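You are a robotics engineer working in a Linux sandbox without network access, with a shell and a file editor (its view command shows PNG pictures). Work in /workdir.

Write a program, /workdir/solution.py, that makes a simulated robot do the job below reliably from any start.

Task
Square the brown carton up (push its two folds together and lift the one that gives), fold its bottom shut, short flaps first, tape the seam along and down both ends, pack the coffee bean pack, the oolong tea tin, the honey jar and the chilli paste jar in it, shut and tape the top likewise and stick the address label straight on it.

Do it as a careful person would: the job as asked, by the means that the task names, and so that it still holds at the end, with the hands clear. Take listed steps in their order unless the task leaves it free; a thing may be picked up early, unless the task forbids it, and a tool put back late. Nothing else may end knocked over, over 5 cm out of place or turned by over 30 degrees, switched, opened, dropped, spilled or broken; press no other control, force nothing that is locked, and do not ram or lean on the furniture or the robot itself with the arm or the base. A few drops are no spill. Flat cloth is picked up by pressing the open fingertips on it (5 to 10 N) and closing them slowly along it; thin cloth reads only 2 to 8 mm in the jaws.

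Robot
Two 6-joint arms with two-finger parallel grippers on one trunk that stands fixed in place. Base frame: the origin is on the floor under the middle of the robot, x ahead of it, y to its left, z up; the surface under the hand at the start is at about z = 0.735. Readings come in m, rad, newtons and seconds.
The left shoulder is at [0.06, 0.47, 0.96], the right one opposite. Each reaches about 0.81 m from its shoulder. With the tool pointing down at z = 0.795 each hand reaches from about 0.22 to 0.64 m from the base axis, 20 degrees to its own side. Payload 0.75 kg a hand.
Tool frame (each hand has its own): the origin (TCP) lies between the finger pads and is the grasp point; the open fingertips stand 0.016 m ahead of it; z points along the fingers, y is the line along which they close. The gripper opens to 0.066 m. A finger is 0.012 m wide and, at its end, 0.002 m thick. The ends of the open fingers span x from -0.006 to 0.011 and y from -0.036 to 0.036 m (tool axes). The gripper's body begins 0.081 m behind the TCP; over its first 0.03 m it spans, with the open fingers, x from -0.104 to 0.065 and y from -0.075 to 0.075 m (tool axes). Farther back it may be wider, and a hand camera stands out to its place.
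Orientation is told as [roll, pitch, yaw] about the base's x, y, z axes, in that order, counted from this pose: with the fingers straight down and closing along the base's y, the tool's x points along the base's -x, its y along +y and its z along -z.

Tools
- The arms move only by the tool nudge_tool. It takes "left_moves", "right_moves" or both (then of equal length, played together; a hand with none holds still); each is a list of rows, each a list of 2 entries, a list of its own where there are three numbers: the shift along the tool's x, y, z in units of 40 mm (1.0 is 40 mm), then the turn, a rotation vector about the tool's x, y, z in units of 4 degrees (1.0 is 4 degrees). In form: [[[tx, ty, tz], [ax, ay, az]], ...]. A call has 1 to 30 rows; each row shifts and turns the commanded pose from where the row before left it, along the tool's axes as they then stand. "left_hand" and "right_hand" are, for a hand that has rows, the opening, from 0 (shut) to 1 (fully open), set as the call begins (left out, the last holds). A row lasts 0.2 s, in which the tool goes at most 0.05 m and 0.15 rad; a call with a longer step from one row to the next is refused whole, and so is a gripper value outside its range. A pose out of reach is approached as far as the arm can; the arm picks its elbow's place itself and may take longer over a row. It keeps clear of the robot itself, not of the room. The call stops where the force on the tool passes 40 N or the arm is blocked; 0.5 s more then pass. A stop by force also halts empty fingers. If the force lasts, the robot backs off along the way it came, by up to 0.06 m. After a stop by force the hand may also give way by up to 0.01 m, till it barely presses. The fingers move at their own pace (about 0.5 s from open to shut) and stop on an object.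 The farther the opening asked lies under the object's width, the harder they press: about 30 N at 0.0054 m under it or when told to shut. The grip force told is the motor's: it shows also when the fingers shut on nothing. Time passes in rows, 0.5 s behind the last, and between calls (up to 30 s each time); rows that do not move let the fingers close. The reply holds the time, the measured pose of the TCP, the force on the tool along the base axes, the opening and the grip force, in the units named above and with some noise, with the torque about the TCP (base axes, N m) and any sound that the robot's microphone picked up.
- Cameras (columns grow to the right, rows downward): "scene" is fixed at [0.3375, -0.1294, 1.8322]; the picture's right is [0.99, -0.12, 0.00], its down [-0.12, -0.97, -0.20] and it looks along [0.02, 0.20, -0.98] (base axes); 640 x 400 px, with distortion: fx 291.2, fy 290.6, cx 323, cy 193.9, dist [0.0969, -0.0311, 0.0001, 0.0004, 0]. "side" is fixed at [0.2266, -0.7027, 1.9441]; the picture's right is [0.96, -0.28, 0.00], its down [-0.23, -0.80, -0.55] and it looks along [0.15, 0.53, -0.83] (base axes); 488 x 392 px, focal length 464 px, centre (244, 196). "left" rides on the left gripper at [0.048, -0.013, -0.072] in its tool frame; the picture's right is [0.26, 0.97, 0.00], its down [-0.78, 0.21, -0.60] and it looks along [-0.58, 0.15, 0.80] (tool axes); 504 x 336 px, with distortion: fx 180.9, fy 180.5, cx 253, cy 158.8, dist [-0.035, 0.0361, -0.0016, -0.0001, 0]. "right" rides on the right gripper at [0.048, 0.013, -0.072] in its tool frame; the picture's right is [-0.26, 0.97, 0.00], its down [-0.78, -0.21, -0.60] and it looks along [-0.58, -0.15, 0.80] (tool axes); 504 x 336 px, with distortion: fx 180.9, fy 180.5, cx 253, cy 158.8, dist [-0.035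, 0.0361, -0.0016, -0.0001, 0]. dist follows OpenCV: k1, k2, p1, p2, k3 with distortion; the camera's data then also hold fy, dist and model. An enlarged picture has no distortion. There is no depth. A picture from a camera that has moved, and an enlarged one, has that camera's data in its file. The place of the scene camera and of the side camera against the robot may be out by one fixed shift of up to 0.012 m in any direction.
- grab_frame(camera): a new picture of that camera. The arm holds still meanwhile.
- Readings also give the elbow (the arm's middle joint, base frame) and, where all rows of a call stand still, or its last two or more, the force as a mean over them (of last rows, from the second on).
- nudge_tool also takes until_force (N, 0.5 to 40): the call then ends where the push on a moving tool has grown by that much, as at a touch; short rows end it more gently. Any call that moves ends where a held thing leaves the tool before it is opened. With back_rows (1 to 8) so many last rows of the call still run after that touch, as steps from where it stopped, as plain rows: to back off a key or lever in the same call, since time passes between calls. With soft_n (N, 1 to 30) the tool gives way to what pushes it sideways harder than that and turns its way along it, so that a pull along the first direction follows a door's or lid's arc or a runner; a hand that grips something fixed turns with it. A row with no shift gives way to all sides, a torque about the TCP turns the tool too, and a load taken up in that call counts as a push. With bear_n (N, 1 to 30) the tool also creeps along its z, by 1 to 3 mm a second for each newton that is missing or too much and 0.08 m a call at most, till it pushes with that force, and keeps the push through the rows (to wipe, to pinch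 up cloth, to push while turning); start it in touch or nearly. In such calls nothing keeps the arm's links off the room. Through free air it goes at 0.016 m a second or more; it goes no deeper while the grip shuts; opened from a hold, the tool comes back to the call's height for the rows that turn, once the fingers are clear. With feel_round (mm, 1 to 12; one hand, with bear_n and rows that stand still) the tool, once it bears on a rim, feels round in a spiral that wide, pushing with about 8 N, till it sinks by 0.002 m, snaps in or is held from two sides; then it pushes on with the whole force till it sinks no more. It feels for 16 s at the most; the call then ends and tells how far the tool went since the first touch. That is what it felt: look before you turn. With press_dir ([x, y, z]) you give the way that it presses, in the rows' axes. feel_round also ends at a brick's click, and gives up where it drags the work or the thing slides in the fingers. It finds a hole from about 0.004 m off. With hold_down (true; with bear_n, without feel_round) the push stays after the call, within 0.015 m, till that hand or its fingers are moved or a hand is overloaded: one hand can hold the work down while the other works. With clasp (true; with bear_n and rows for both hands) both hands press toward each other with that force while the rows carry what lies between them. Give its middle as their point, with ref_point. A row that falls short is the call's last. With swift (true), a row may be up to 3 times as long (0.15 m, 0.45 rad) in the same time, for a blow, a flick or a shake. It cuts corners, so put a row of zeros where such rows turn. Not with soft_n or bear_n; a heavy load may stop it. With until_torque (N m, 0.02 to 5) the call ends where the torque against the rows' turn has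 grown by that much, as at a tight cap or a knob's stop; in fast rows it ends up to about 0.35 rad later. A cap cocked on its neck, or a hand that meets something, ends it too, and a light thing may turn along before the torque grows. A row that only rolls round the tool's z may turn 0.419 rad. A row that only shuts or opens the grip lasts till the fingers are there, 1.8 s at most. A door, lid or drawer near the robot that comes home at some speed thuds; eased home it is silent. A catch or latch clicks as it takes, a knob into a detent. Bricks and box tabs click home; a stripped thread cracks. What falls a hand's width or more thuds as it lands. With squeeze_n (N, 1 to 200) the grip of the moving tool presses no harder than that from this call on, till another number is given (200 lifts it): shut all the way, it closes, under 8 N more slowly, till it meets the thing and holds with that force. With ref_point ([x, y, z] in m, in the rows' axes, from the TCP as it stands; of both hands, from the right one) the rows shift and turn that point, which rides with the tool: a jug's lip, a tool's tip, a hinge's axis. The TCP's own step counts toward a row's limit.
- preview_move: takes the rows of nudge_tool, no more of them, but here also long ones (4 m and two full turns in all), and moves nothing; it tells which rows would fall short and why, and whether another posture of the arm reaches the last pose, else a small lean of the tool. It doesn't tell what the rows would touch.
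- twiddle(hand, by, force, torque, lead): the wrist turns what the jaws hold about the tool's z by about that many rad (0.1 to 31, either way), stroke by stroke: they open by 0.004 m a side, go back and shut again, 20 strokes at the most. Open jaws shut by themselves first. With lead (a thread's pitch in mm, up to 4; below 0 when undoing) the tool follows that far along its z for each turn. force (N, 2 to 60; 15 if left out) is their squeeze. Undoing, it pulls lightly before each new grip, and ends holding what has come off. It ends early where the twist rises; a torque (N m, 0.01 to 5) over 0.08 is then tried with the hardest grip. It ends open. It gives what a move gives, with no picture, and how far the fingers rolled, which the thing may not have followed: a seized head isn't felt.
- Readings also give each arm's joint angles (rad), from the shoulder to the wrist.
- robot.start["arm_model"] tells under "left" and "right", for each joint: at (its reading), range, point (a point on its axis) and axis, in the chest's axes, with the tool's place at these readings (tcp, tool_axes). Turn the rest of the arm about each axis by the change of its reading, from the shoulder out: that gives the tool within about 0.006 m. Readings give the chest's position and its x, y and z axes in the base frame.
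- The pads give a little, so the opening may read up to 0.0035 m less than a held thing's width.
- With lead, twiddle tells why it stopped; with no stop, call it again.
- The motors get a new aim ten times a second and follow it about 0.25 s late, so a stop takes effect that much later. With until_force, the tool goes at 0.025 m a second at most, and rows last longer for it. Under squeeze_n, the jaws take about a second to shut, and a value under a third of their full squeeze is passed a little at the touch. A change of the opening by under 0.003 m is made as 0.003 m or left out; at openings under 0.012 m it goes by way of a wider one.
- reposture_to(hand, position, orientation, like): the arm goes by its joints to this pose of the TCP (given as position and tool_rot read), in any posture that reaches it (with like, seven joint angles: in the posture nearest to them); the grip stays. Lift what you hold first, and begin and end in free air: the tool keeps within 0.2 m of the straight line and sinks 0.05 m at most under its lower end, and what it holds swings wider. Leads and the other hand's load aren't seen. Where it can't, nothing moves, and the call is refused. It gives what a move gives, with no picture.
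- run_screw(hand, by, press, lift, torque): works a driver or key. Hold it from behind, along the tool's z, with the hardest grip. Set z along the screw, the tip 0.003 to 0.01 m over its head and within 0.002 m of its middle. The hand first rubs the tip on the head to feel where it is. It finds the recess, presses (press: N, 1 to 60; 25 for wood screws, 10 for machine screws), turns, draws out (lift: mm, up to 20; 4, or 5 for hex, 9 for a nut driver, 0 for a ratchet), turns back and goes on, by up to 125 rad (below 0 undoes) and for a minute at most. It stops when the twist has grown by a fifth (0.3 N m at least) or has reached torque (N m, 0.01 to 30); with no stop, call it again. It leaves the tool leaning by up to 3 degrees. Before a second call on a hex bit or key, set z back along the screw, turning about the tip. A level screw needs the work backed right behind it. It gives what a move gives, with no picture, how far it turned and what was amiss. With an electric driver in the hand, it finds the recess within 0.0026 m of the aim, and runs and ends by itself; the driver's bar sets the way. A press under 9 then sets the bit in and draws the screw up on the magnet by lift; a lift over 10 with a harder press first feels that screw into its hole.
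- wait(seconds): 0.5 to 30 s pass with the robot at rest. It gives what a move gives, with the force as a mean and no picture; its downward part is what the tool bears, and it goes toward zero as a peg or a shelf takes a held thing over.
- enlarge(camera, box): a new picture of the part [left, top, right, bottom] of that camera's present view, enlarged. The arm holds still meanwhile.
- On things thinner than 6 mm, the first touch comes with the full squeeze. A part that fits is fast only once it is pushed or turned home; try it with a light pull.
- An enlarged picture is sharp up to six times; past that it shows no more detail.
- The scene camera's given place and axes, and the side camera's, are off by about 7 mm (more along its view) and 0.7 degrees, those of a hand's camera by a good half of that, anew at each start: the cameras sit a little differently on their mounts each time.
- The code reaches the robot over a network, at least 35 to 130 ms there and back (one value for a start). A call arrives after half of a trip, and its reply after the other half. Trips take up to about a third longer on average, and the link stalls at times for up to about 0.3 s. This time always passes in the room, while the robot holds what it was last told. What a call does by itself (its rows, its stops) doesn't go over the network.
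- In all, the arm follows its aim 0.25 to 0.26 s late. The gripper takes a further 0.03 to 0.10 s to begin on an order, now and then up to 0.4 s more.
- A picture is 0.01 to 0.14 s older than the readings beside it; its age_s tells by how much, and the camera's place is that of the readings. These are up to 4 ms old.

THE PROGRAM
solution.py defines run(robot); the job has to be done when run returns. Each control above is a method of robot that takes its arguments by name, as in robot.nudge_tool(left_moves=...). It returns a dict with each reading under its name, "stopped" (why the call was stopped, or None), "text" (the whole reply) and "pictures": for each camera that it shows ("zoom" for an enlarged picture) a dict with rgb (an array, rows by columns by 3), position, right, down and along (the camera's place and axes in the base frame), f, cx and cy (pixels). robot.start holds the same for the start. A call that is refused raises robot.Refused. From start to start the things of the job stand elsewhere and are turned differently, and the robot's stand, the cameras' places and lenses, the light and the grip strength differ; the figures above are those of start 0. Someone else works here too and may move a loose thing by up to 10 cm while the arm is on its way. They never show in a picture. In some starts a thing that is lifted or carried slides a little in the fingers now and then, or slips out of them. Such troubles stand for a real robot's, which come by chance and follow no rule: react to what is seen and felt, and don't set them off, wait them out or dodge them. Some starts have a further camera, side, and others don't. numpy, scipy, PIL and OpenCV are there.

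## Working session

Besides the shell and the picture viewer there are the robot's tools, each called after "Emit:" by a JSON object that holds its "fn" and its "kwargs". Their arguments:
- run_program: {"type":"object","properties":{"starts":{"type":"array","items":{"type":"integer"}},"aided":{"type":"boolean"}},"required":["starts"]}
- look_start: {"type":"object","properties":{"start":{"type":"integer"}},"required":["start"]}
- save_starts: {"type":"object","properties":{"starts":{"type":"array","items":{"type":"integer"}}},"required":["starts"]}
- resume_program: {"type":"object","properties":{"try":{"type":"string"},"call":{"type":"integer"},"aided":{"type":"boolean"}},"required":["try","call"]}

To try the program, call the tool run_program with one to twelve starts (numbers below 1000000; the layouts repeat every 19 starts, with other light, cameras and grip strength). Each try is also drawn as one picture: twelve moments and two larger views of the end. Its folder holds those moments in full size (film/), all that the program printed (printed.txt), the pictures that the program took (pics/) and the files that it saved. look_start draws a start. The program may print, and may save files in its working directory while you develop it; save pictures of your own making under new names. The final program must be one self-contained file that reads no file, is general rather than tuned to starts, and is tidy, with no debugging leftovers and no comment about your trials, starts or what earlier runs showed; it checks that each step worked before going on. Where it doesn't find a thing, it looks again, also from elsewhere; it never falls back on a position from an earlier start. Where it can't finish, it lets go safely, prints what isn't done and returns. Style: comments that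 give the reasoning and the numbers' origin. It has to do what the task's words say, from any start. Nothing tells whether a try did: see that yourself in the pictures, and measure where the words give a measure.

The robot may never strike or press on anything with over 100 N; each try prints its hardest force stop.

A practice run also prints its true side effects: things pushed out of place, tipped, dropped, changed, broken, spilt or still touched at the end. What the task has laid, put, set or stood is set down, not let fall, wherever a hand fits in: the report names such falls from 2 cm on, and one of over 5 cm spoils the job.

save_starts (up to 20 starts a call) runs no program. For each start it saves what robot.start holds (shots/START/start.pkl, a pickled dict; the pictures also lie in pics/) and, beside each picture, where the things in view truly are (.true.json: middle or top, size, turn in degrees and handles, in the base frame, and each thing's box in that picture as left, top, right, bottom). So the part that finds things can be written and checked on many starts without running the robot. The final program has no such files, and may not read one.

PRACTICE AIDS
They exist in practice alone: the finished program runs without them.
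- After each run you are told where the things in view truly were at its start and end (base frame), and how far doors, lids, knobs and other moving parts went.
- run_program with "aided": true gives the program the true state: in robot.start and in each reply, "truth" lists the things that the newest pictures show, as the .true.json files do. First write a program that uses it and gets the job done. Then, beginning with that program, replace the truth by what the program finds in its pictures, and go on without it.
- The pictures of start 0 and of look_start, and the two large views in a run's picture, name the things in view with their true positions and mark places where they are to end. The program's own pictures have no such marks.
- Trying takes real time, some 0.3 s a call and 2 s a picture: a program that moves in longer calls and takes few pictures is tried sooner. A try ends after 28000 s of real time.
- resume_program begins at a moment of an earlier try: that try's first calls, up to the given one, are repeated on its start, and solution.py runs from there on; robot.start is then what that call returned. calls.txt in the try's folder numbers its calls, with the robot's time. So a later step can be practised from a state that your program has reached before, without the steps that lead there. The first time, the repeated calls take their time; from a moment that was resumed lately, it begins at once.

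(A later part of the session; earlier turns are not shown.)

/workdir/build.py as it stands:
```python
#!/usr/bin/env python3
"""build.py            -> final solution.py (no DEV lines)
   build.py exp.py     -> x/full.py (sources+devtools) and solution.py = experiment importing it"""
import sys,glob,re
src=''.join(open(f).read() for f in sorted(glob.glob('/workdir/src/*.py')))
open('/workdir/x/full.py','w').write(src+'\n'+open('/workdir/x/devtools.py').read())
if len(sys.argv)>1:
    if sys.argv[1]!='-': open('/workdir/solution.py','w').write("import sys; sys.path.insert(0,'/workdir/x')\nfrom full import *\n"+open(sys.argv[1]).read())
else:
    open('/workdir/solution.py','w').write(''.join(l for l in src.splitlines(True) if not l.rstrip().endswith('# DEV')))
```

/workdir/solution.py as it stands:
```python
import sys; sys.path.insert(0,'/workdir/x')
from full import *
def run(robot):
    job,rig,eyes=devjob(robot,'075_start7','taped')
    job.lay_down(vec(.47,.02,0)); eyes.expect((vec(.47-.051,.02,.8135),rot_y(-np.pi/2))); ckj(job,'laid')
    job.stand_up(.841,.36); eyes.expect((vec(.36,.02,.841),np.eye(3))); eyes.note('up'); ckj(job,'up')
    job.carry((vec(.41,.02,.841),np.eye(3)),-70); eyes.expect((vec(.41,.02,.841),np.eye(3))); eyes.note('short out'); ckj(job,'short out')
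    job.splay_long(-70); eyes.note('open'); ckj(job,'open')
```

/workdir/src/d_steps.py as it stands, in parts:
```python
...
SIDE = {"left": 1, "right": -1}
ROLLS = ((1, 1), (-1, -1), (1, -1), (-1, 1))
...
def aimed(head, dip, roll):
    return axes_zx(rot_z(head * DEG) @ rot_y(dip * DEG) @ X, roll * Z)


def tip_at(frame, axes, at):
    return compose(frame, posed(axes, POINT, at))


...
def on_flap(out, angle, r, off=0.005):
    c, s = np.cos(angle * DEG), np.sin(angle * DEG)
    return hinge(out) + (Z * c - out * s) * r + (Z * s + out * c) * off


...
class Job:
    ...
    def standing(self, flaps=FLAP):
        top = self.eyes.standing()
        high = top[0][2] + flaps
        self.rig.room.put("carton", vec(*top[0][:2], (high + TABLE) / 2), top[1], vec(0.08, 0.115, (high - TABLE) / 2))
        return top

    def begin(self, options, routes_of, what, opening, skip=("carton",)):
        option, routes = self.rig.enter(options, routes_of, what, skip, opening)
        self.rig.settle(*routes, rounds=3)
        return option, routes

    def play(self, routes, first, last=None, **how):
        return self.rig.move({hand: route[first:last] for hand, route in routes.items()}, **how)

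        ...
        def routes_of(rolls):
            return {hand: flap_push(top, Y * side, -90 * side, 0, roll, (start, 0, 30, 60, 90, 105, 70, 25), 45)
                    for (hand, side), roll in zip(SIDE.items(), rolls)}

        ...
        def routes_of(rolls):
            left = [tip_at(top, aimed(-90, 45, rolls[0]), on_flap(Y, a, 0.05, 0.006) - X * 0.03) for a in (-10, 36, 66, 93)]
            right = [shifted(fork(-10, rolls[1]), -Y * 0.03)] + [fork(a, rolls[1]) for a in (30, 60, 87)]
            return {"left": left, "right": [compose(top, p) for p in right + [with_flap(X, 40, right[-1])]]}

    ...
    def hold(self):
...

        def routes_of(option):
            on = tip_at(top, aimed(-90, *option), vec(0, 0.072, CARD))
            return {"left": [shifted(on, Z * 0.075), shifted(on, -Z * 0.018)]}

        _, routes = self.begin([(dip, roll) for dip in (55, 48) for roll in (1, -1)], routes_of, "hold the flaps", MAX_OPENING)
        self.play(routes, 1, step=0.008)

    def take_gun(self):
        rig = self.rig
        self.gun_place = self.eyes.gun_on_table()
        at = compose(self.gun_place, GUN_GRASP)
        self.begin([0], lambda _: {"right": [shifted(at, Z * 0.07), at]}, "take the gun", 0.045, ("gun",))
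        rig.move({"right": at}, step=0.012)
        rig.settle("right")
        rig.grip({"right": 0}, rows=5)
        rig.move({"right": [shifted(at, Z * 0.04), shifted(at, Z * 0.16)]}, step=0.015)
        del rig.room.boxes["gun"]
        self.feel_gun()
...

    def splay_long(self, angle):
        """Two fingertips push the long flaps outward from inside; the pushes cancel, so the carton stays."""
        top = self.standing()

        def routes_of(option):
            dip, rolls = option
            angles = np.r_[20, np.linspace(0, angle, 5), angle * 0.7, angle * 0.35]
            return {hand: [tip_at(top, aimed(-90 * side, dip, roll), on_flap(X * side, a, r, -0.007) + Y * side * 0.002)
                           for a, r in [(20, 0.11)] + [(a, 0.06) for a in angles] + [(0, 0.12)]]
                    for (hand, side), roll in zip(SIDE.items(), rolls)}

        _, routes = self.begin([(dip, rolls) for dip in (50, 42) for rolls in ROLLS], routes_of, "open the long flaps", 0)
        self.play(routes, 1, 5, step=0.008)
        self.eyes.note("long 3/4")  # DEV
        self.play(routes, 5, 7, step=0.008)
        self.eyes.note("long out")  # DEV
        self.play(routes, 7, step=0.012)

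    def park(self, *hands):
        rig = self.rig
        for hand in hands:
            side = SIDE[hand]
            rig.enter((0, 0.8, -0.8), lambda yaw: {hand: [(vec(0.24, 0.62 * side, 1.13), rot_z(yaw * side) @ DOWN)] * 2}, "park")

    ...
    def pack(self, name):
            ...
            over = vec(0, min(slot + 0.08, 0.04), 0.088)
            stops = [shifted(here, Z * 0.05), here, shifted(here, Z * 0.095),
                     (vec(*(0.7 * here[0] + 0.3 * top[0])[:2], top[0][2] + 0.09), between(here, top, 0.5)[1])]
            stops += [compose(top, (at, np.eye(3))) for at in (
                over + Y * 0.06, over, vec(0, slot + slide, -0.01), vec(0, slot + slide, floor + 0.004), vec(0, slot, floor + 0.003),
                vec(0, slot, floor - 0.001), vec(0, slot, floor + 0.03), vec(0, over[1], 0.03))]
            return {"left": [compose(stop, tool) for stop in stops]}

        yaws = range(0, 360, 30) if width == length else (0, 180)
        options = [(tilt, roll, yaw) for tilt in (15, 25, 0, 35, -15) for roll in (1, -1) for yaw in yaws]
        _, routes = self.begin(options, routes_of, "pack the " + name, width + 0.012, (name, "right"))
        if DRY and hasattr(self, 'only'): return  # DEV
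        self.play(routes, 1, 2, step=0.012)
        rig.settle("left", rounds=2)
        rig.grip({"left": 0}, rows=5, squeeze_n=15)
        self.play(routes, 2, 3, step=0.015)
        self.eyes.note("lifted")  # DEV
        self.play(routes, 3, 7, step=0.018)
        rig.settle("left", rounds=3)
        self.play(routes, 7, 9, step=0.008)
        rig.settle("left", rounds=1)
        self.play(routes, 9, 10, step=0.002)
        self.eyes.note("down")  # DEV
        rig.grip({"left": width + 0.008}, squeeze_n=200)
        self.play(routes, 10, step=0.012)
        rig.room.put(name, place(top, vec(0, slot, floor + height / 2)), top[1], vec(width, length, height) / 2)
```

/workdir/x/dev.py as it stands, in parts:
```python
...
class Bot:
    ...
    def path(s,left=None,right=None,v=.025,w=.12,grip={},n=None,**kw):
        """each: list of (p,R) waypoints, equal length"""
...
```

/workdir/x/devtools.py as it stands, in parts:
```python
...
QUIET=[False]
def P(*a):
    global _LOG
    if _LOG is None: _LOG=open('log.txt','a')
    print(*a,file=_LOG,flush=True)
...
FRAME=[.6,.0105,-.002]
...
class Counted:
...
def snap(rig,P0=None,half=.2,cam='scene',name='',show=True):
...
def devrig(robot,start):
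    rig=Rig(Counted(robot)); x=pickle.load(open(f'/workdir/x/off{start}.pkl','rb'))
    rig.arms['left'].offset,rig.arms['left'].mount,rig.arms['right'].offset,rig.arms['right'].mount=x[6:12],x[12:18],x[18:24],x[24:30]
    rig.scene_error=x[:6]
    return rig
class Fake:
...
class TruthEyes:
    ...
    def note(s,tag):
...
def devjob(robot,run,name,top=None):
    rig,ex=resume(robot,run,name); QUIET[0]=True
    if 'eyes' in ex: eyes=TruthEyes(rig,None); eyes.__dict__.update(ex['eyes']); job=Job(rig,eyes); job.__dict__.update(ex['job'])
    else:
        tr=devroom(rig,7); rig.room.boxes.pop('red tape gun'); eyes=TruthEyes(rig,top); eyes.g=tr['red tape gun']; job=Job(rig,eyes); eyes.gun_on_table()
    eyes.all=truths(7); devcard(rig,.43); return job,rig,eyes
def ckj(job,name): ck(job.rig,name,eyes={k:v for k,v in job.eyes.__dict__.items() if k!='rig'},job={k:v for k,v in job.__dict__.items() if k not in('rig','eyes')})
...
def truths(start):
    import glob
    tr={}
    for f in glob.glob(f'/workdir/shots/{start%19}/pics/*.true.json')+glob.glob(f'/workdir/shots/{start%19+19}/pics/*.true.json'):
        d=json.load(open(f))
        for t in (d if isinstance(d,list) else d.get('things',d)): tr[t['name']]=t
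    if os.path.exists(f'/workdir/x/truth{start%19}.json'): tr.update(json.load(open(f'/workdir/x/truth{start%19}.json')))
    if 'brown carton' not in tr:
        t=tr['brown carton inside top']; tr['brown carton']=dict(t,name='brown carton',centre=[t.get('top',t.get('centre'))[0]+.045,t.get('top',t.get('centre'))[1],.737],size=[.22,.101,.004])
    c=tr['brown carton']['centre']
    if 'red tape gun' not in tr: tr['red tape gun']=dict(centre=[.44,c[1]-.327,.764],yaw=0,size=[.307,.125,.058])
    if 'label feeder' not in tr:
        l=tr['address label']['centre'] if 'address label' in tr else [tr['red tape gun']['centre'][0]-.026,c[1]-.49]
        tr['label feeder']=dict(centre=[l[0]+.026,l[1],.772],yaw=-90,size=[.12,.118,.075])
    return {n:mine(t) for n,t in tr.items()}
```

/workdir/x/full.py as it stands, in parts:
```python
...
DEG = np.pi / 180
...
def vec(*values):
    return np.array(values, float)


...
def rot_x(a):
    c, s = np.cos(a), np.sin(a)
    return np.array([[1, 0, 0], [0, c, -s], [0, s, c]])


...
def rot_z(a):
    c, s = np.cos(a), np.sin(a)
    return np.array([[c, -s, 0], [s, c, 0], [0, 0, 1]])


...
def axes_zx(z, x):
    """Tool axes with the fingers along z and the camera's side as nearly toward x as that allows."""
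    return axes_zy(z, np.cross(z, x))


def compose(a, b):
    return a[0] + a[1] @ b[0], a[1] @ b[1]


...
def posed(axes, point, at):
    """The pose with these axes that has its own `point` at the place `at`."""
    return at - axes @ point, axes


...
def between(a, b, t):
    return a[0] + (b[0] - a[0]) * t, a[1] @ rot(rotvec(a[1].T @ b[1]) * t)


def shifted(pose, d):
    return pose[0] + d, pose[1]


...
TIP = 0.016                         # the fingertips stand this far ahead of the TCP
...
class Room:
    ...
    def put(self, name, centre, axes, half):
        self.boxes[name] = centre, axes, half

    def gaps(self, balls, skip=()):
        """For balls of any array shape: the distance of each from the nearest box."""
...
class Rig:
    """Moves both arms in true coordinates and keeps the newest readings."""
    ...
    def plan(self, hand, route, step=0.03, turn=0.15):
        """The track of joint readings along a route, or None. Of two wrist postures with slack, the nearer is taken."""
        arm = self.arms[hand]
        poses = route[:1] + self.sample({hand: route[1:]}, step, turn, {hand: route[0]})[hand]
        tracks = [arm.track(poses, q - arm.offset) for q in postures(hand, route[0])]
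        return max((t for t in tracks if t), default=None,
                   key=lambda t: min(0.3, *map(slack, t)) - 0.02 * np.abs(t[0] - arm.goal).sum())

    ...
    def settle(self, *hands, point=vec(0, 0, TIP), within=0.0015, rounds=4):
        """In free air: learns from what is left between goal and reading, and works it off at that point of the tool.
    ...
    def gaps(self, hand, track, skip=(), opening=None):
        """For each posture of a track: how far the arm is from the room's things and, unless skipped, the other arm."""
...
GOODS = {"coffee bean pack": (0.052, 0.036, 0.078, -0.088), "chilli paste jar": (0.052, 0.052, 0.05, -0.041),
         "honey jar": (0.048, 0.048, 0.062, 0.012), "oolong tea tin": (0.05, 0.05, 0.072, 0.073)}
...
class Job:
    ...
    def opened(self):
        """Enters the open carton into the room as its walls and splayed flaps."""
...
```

```bash
cd /workdir; python3 - <<'E'
s=open('x/devtools.py').read()
s=s.replace("""        t=tr['brown carton inside top']; tr['brown carton']=dict(t,name='brown carton',centre=[t.get('top',t.get('centre'))[0]+.045,t.get('top',t.get('centre'))[1],.737],size=[.22,.101,.004])
""","""        tr['brown carton']=dict(centre=[.42,.1,.737],yaw=-90,size=[.22,.101,.004])
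""")
open('x/devtools.py','w').write(s)
E
./build.py -; cat > /tmp/m3.py <<'E'
import os; os.environ['DRY']='1'; os.chdir('/tmp/dry')
import sys; sys.path.insert(0,'/workdir/x')
import full; from full import *
FRAME[:]=[0,0,0]; QUIET[0]=True
rig=Rig(Counted(Fake(7)))
for x,y in ((.40,0),(.43,0),(.36,0)):
  top=(vec(x,y,.838),np.eye(3)); eyes=TruthEyes(rig,top); job=Job(rig,eyes); job.opened()
  for n in GOODS: rig.room.boxes.pop(n,None)
  for n,(w,l,h,slot) in GOODS.items():
    print(x,n[:6],end=' ')
    for roll in (1,-1):
      for tilt in (-15,0,10,20,30,40):
        tool=posed(axes_zx(rot_x(-tilt*DEG)@-Z,roll*Y),vec(0,0,TIP-.004),vec(0,0,h-.017)); out=[]
        for at in (vec(0,min(slot+.08,.04),.088),vec(0,slot,-.095)):
            p=compose(compose(top,(at,np.eye(3))),tool); tr=rig.plan('left',[p,p])
            out.append(-9 if tr is None else min(map(slack,tr))*10)
        g=-9 if tr is None else rig.gaps('left',tr,('right',),w+.012).min()*1000
        print(f"{min(out):2.0f}/{g:3.0f}",end=' ')
      print('|',end='')
    print(); rig.room.put(n,vec(x,y+slot,.743+h/2),np.eye(3),vec(w,l,h)/2)
E
python3 /tmp/m3.py
```

```text
0.4 coffee -9/ -9 -9/ -9 -9/ -9  1/ 15  3/ 13  3/ 11 |-9/ -9 -9/ -9 -9/ -9  1/ 15  3/ 13  3/ 11 |
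0.4 chilli -9/ -9 -9/ -9  2/  8  3/  7  4/  4  4/ -1 |-9/ -9 -9/ -9  2/  8  3/  7  4/-12  4/-32 |
0.4 honey  -9/ -9  3/ 12  4/ 12  5/  7  5/-10  5/-21 |-9/ -9  3/ 12  4/  2  5/-25  5/-17  5/-25 |
0.4 oolong -9/ 13  2/ -3  5/-21  6/ -8  5/-20  5/-30 |-9/ 13  2/  5  5/ -5  6/-18  5/-20  5/-30 |
0.43 coffee -9/ -9 -9/ -9 -9/ -9 -9/ -9  2/ 13  2/ 11 |-9/ -9 -9/ -9 -9/ -9 -9/ -9  2/ 13  2/ 11 |
0.43 chilli -9/ -9 -9/ -9 -9/ -9  2/  7  3/  4  3/ -1 |-9/ -9 -9/ -9 -9/ -9  2/  7  3/-12  3/-32 |
0.43 honey  -9/ -9 -9/ 12  3/ 12  4/  7  4/-10  4/-21 |-9/ -9 -9/ 12  3/  2  4/-25  4/-17  4/-25 |
0.43 oolong -9/ 13 -9/ -3  3/-21  5/ -8  6/-20  6/-30 |-9/ 13 -9/  5  3/ -5  5/-18  6/-20  6/-30 |
0.36 coffee -9/ -9 -9/ -9 -9/ -9  3/ 15  4/ 13  4/ 11 |-9/ -9 -9/ -9 -9/ -9  3/ 15  4/ 13  4/ 11 |
0.36 chilli -9/ -9  1/ -1  3/  8  4/  7  4/  4  4/ -1 |-9/ -9  1/  9  3/  8  4/  7  4/-12  4/-32 |
0.36 honey  -9/  9  4/ 12  5/ 12  5/  7  5/-10  4/-21 |-9/ 11  4/ 12  5/  2  5/-25  5/-17  4/-25 |
0.36 oolong -9/ 13  5/ -3  6/-21  6/ -8  5/-20  4/-30 |-9/ 13  5/  5  6/ -5  6/-18  5/-20  4/-30 |
```

```bash
cd /workdir; python3 - <<'E'
s=open('src/d_steps.py').read()
a=s.index("        def routes_of(option):\n            tilt, roll, yaw = option"); b=s.index("        yaws = range(0, 360, 30)")
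s=s[:a]+'''        def routes_of(option):
            tilt, roll, yaw = option

            def tool(frame, at, least=-90):
                axes = axes_zx(rot_x(-max(tilt, least) * DEG) @ -Z, roll * Y)
                return compose(frame, posed(axes, vec(0, 0, TIP - 0.004), at + grasp))

            here = item[0], item[1] @ rot_z(yaw * DEG)
            over = min(slot + 0.08, 0.05)
            way = [tool(here, Z * up) for up in (0.05, 0, 0.095)]
            way += [tool((0.6 * here[0] * (X + Y) + 0.4 * top[0] * (X + Y) + Z * top[0][2], between(here, top, 0.5)[1]), Z * 0.085)]
            way += [tool(top, vec(0, over + 0.07, 0.085), 15), tool(top, vec(0, over, 0.08), 20), tool(top, vec(0, slot + slide, -0.01), 0)]
            way += [tool(top, vec(0, t, floor + up)) for t, up in (
                (slot + slide, 0.045), (slot + slide, 0.004), (slot, 0.003), (slot, -0.001), (slot, 0.03))]
            return {"left": way + [tool(top, vec(0, over, 0.03), 15)]}

'''+s[b:]
s=s.replace('''        self.play(routes, 3, 7, step=0.018)
        rig.settle("left", rounds=3)
        self.play(routes, 7, 9, step=0.008)
        rig.settle("left", rounds=1)
        self.play(routes, 9, 10, step=0.002)''','''        self.play(routes, 3, 7, step=0.018)
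        rig.settle("left", rounds=3)
        self.play(routes, 7, 10, step=0.008)
        rig.settle("left", rounds=1)
        self.play(routes, 10, 11, step=0.002)''').replace("self.play(routes, 10, step=0.012)\n        rig.room.put(name","self.play(routes, 11, step=0.012)\n        rig.room.put(name")
s=s.replace("for tilt in (15, 25, 0, 35, -15) for roll","for tilt in (10, 20, 0, 30, -12) for roll")
open('src/d_steps.py','w').write(s)
E
./build.py -; python3 /tmp/m2.py | cut -c1-150
```

```text
0 (0.4, 0) [0.413, 0.445] ['1.00 (30, -1, 180)', '0.65 (10, -1, 150)', '0.97 (0, 1, 240)', '1.00 (-12, 1, 0)'] 3
1 (0.4, 0) [0.388, 0.398] ['1.00 (30, -1, 180)', '0.65 (10, 1, 240)', '0.97 (0, 1, 30)', '1.00 (-12, 1, 0)'] 3
2 (0.4, 0) [0.399, 0.315] ['1.00 (30, 1, 180)', '0.65 (10, 1, 180)', '0.97 (0, 1, 180)', '1.00 (-12, 1, 0)'] 3
3 (0.4, 0) [0.465, 0.27] ['1.00 (30, 1, 180)', '0.65 (10, -1, 30)', '0.97 (0, 1, 150)', '1.00 (-12, 1, 330)'] 3
4 (0.4, 0) None ['1.00 (30, 1, 0)', '0.65 (10, 1, 0)', '0.97 (0, 1, 0)', '1.00 (-12, 1, 0)'] 3
5 (0.4, 0) [0.494, 0.4] ['1.00 (30, 1, 0)', '0.65 (10, 1, 30)', '0.97 (0, 1, 0)', '1.00 (-12, 1, 0)'] 3
6 (0.4, 0.11) [0.424, 0.475] ['1.00 (10, 1, 180)', '0.69 (0, -1, 0)', '0.97 (0, 1, 180)', '1.00 (-12, 1, 90)'] 3
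7 (0.4, 0.01) [0.388, 0.467] ['1.00 (30, 1, 0)', '0.65 (10, 1, 0)', '0.97 (0, -1, 240)', '1.00 (-12, 1, 0)'] 3
8 (0.4, 0.04) [0.367, 0.425] ['1.00 (20, 1, 180)', '0.69 (0, -1, 30)', '0.97 (0, 1, 90)', '1.00 (-12, 1, 60)'] 3
9 (0.43, 0) [0.505, 0.351] ['0.61 (30, 1, 0)', '0.53 (20, 1, 0)', '0.96 (10, 1, 0)', '0.96 (-12, 1, 30)'] 3
10 (0.4, 0.04) [0.431, 0.539] ['1.00 (20, 1, 180)', '0.69 (0, -1, 60)', '0.97 (0, 1, 180)', '1.00 (-12, 1, 60)'] 3
11 (0.43, 0) [0.555, 0.363] ['0.61 (30, 1, 0)', '0.53 (20, 1, 0)', '0.96 (10, 1, 0)', '0.96 (-12, 1, 0)'] 3
12 (0.4, 0.1) [0.474, 0.548] ['1.00 (10, 1, 180)', '0.69 (0, -1, 0)', '0.97 (0, 1, 30)', '1.00 (-12, 1, 0)'] 4
13 (0.4, 0.1) [0.366, 0.563] ['1.00 (10, 1, 0)', '0.69 (0, -1, 0)', '0.97 (0, 1, 30)', '1.00 (-12, 1, 0)'] 3
14 (0.4, 0) None ['1.00 (30, 1, 0)', '0.65 (10, -1, 150)', '0.97 (0, 1, 240)', '1.00 (-12, 1, 0)'] 3
15 (0.4, 0.04) [0.48, 0.425] ['1.00 (20, 1, 180)', '0.69 (0, -1, 0)', '0.97 (0, 1, 0)', '1.00 (-12, 1, 0)'] 3
16 (0.4, 0.0) [0.495, 0.378] ['1.00 (30, 1, 0)', '0.65 (10, 1, 0)', '0.97 (0, 1, 150)', '1.00 (-12, 1, 0)'] 3
17 (0.4, 0) [0.392, 0.373] ['1.00 (30, 1, 0)', '0.65 (10, 1, 30)', '0.97 (0, 1, 0)', '1.00 (-12, 1, 0)'] 3
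18 (0.4, 0.06) [0.425, 0.486] ['1.00 (10, 1, 180)', '0.69 (0, -1, 0)', '0.97 (0, 1, 120)', '1.00 (-12, 1, 90)'] 3
```

```bash
cd /workdir; python3 - <<'E'
s=open('src/d_steps.py').read()
a=s.index('    def splay_long(self'); b=s.index('    def park(')
s=s[:a]+'''    def bend_long(self, start, end):
        """Two fingertips push the long flaps from the angle `start` to `end`; the pushes cancel, so the carton stays."""
        top, sense = self.standing(), np.sign(start - end)

        def routes_of(option):
            dip, rolls = option
            arc = [(a, 0.06) for a in np.r_[start + 18 * sense, np.linspace(start, end, 5), np.linspace(end, start, 4)[1:3]]]
            return {hand: [tip_at(top, aimed(-90 * side, dip, roll), on_flap(X * side, a, r, -0.007 * sense) + Y * side * 0.004)
                           + vec(0, 0, 0) if False else
                           shifted(tip_at(top, aimed(-90 * side, dip, roll), on_flap(X * side, a, r, -0.007 * sense) + Y * side * 0.004), Z * up)
                           for (a, r), up in zip([arc[0]] + arc + [arc[-1]], [0.045] + [0] * len(arc) + [0.06])]
                    for (hand, side), roll in zip(SIDE.items(), rolls)}

        _, routes = self.begin([(dip, rolls) for dip in (50, 42) for rolls in ROLLS], routes_of, "bend the long flaps", 0)
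        self.play(routes, 1, 7, step=0.008)
        self.eyes.note("bent")  # DEV
        self.play(routes, 7, step=0.012)

'''+s[b:]
s=s.replace('''tip_at(top, aimed(-90 * side, dip, roll), on_flap(X * side, a, r, -0.007 * sense) + Y * side * 0.004)
                           + vec(0, 0, 0) if False else
                           ''','')
open('src/d_steps.py','w').write(s)
E
cat > e1.py <<'E'
def run(robot):
    job,rig,eyes=devjob(robot,'081_start7','open')
    job.park('right')
    for n in GOODS:
        job.pack(n); P('   AT',n,[(m[:4],t['centre'],t['yaw'],t['tilt']) for m,t in rig.robot.truth.items() if m in GOODS and t['centre'][1]<.2])
    job.park('left'); snap(rig,eyes.top[0],.15,show=False); ckj(job,'packed')
    for k in [k for k in rig.room.boxes if k[:4] in('wall','flap') or k in GOODS]: del rig.room.boxes[k]
    job.bend_long(-26,20); eyes.note('20'); job.bend_long(-10,35); eyes.note('35'); ckj(job,'erect')
E
./build.py e1.py; ./dry 7; grep -E 'CHOICE|why' /tmp/dry/log.txt
```

```text
dry ok, rows 573
   CHOICE park 1.0 0
   CHOICE pack the coffee bean pack 1.0 (30, 1, 0)
   CHOICE pack the chilli paste jar 0.64 (10, 1, 0)
   CHOICE pack the honey jar 0.97 (0, 1, 0)
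   CHOICE pack the oolong tea tin 1.0 (-12, 1, 0)
   CHOICE park 1.0 0
   CHOICE bend the long flaps 1.0 (50, (1, 1))
   CHOICE bend the long flaps 1.0 (50, (1, 1))
```

Emit:
{"fn": "resume_program", "kwargs": {"try": "081_start7", "call": 321, "aided": true}}

```text
start 7: the program crashed; ended at 623 s after 78 calls; force stops 0; side effects: none; picture: runs/083_start7/film.png
truly, at the start (base frame, m): brown carton middle [0.361, 0.13, 0.737], turned -91.0 degrees; coffee bean pack middle [0.369, 0.528, 0.779], turned -28.0 degrees; brown carton inside top [0.316, 0.131, 0.813], turned -91.0 degrees; oolong tea tin middle [0.449, 0.486, 0.776], turned -28.0 degrees; honey jar middle [0.327, 0.449, 0.771], turned -28.0 degrees; chilli paste jar middle [0.406, 0.406, 0.765], turned -28.0 degrees; address label middle [0.394, -0.356, 0.81], turned -90.0 degrees; label feeder middle [0.42, -0.356, 0.772], turned -90.0 degrees; red tape gun middle [0.419, -0.195, 0.764], turned 4.0 degrees; flat produce tray middle [0.388, 0.467, 0.742], turned -28.0 degrees; brown carton left bottom flap middle [0.276, 0.166, 0.743], turned to 0.0 degrees (shut 90.0, open 0.0); brown carton left wall middle [0.361, 0.165, 0.743], turned to 2.0 degrees (shut 90.0, open 0.0); brown carton front bottom flap middle [0.272, 0.131, 0.737], turned to 0.0 degrees (shut 90.0, open 0.0)
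truly, at the end (base frame, m): brown carton middle [0.322, 0.019, 0.787], turned 86.0 degrees; coffee bean pack middle [0.391, -0.077, 0.781], turned -5.0 degrees; oolong tea tin middle [0.404, 0.084, 0.778], turned -5.0 degrees; honey jar middle [0.398, 0.025, 0.77], turned -34.0 degrees; chilli paste jar middle [0.394, -0.029, 0.767], turned -5.0 degrees; address label middle [0.394, -0.356, 0.81], turned -90.0 degrees; flat produce tray middle [0.388, 0.467, 0.742], turned -28.0 degrees
truly, parts that move: brown carton left bottom flap turns from 90 (shut) to 0 (open) degrees: 0 at the start, 0 to 90 on the way, 89.8 at the end; brown carton left wall turns from 90 (shut) to 0 (open) degrees: 2 at the start, 2 to 90.5 on the way, 90.5 at the end; brown carton front bottom flap turns from 90 (shut) to 0 (open) degrees: 0 at the start, 0 to 90.2 on the way, 90.1 at the end; brown carton right bottom flap turns from 90 (shut) to 0 (open) degrees: 90 at the start, 89.8 to 90 on the way, 89.8 at the end; brown carton right wall turns from 90 (shut) to 0 (open) degrees: 90.5 at the start, 90.5 to 90.5 on the way, 90.5 at the end; brown carton left top flap turns from 90 (shut) to 0 (open) degrees: -0 at the start, -68 to 0.4 on the way, -32.5 at the end; brown carton back bottom flap turns from 90 (shut) to 0 (open) degrees: 90.3 at the start, 90.1 to 90.3 on the way, 90.1 at the end; brown carton back wall turns from 90 (shut) to 0 (open) degrees: 89.5 at the start, 89.5 to 89.5 on the way, 89.5 at the end
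Traceback (most recent call last):
  File "solution.py", line 10, in run
    job.bend_long(-26,20); eyes.note('20'); job.bend_long(-10,35); eyes.note('35'); ckj(job,'erect')
    ~~~~~~~~~~~~~^^^^^^^^
  File "/workdir/x/full.py", line 843, in bend_long
    top, sense = self.standing(), np.sign(start - end)
                 ~~~~~~~~~~~~~^^
  File "/workdir/x/full.py", line 572, in standing
    top = self.eyes.standing()
  File "/workdir/x/full.py", line 1087, in standing
    s.rig.robot.grab_frame(camera='scene'); B=boxpose(s.rig); t=B[1][:,0]*vec(1,1,0); t=unit(t)*np.sign(t@s.top[1][:,1])
                                                                ~^^^
TypeError: 'NoneType' object is not subscriptable
```

```bash
cd /workdir; C=260 ./L 4 360 | grep -v 'TOP\|CHOICE'
```

```text
/workdir/runs/083_start7
   > lifted: rtf=-32 box [0.409 0.015 0.787] 86 tilt 0 [-0.  1. -1.] [ 2. -4.  1.] [0.0507, 0.0]
   > down: btf=-26 ftf=-26 ltf=-32 box [0.409 0.015 0.787] 86 tilt 0 [ 0. -1.  2.] [ 2. -4.  1.] [0.0507, 0.0]
   AT coffee bean pack [('coff', [0.4023, -0.0749, 0.781], -4.4, 0)]
   > lifted: btf=-26 ftf=-26 rtf=-32 box [0.409 0.015 0.787] 86 tilt 0 [ 1.  1. -2.] [ 3. -4.  1.] [0.05, 0.0]
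   > down: btf=-26 ftf=-26 ltf=-32 box [0.409 0.015 0.787] 86 tilt 0 [-1. -0. -1.] [ 3. -4.  1.] [0.05, 0.0]
   AT chilli paste jar [('coff', [0.4023, -0.0749, 0.781], -4.4, 0), ('chil', [0.4048, -0.0269, 0.767], -4.4, 0)]
   > lifted: ftf=-26 rtf=-32 box [0.409 0.015 0.787] 86 tilt 0 [ 1.  0. -2.] [ 3. -4.  1.] [0.0474, 0.0]
   > down: btf=-26 ftf=-26 box [0.409 0.015 0.787] 86 tilt 0 [-1. -0. -0.] [ 3. -4.  1.] [0.0474, 0.0]
   AT honey jar [('coff', [0.4023, -0.0749, 0.781], -4.4, 0), ('hone', [0.4082, 0.0272, 0.77], -33.4, 0), ('chil', [0.4048, -0.0269, 0.767], -4.4, 0)]
   > lifted: rtf=-32 box [0.409 0.015 0.787] 86 tilt 0 [ 0.  1. -2.] [ 3. -4.  1.] [0.0492, 0.0]
   > down: btf=-26 ftf=-26 rtf=-32 box [0.409 0.015 0.787] 86 tilt 0 [ 0.  1. -1.] [ 3. -4.  1.] [0.0492, 0.0]
   AT oolong tea tin [('coff', [0.4023, -0.0749, 0.781], -4.4, 0), ('oolo', [0.4136, 0.0862, 0.778], -4.4, 0), ('hone', [0.4082, 0.0272, 0.77], -33.4, 0), ('chil', [0.4048, -0.0269, 0.767], -4.4, 0)]
CK packed 398
  File "/workdir/x/full.py", line 1087, in standing
    s.rig.robot.grab_frame(camera='scene'); B=boxpose(s.rig); t=B[1][:,0]*vec(1,1,0); t=unit(t)*np.sign(t@s.top[1][:,1])
                                                                ~^^^
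TypeError: 'NoneType' object is not subscriptable
```

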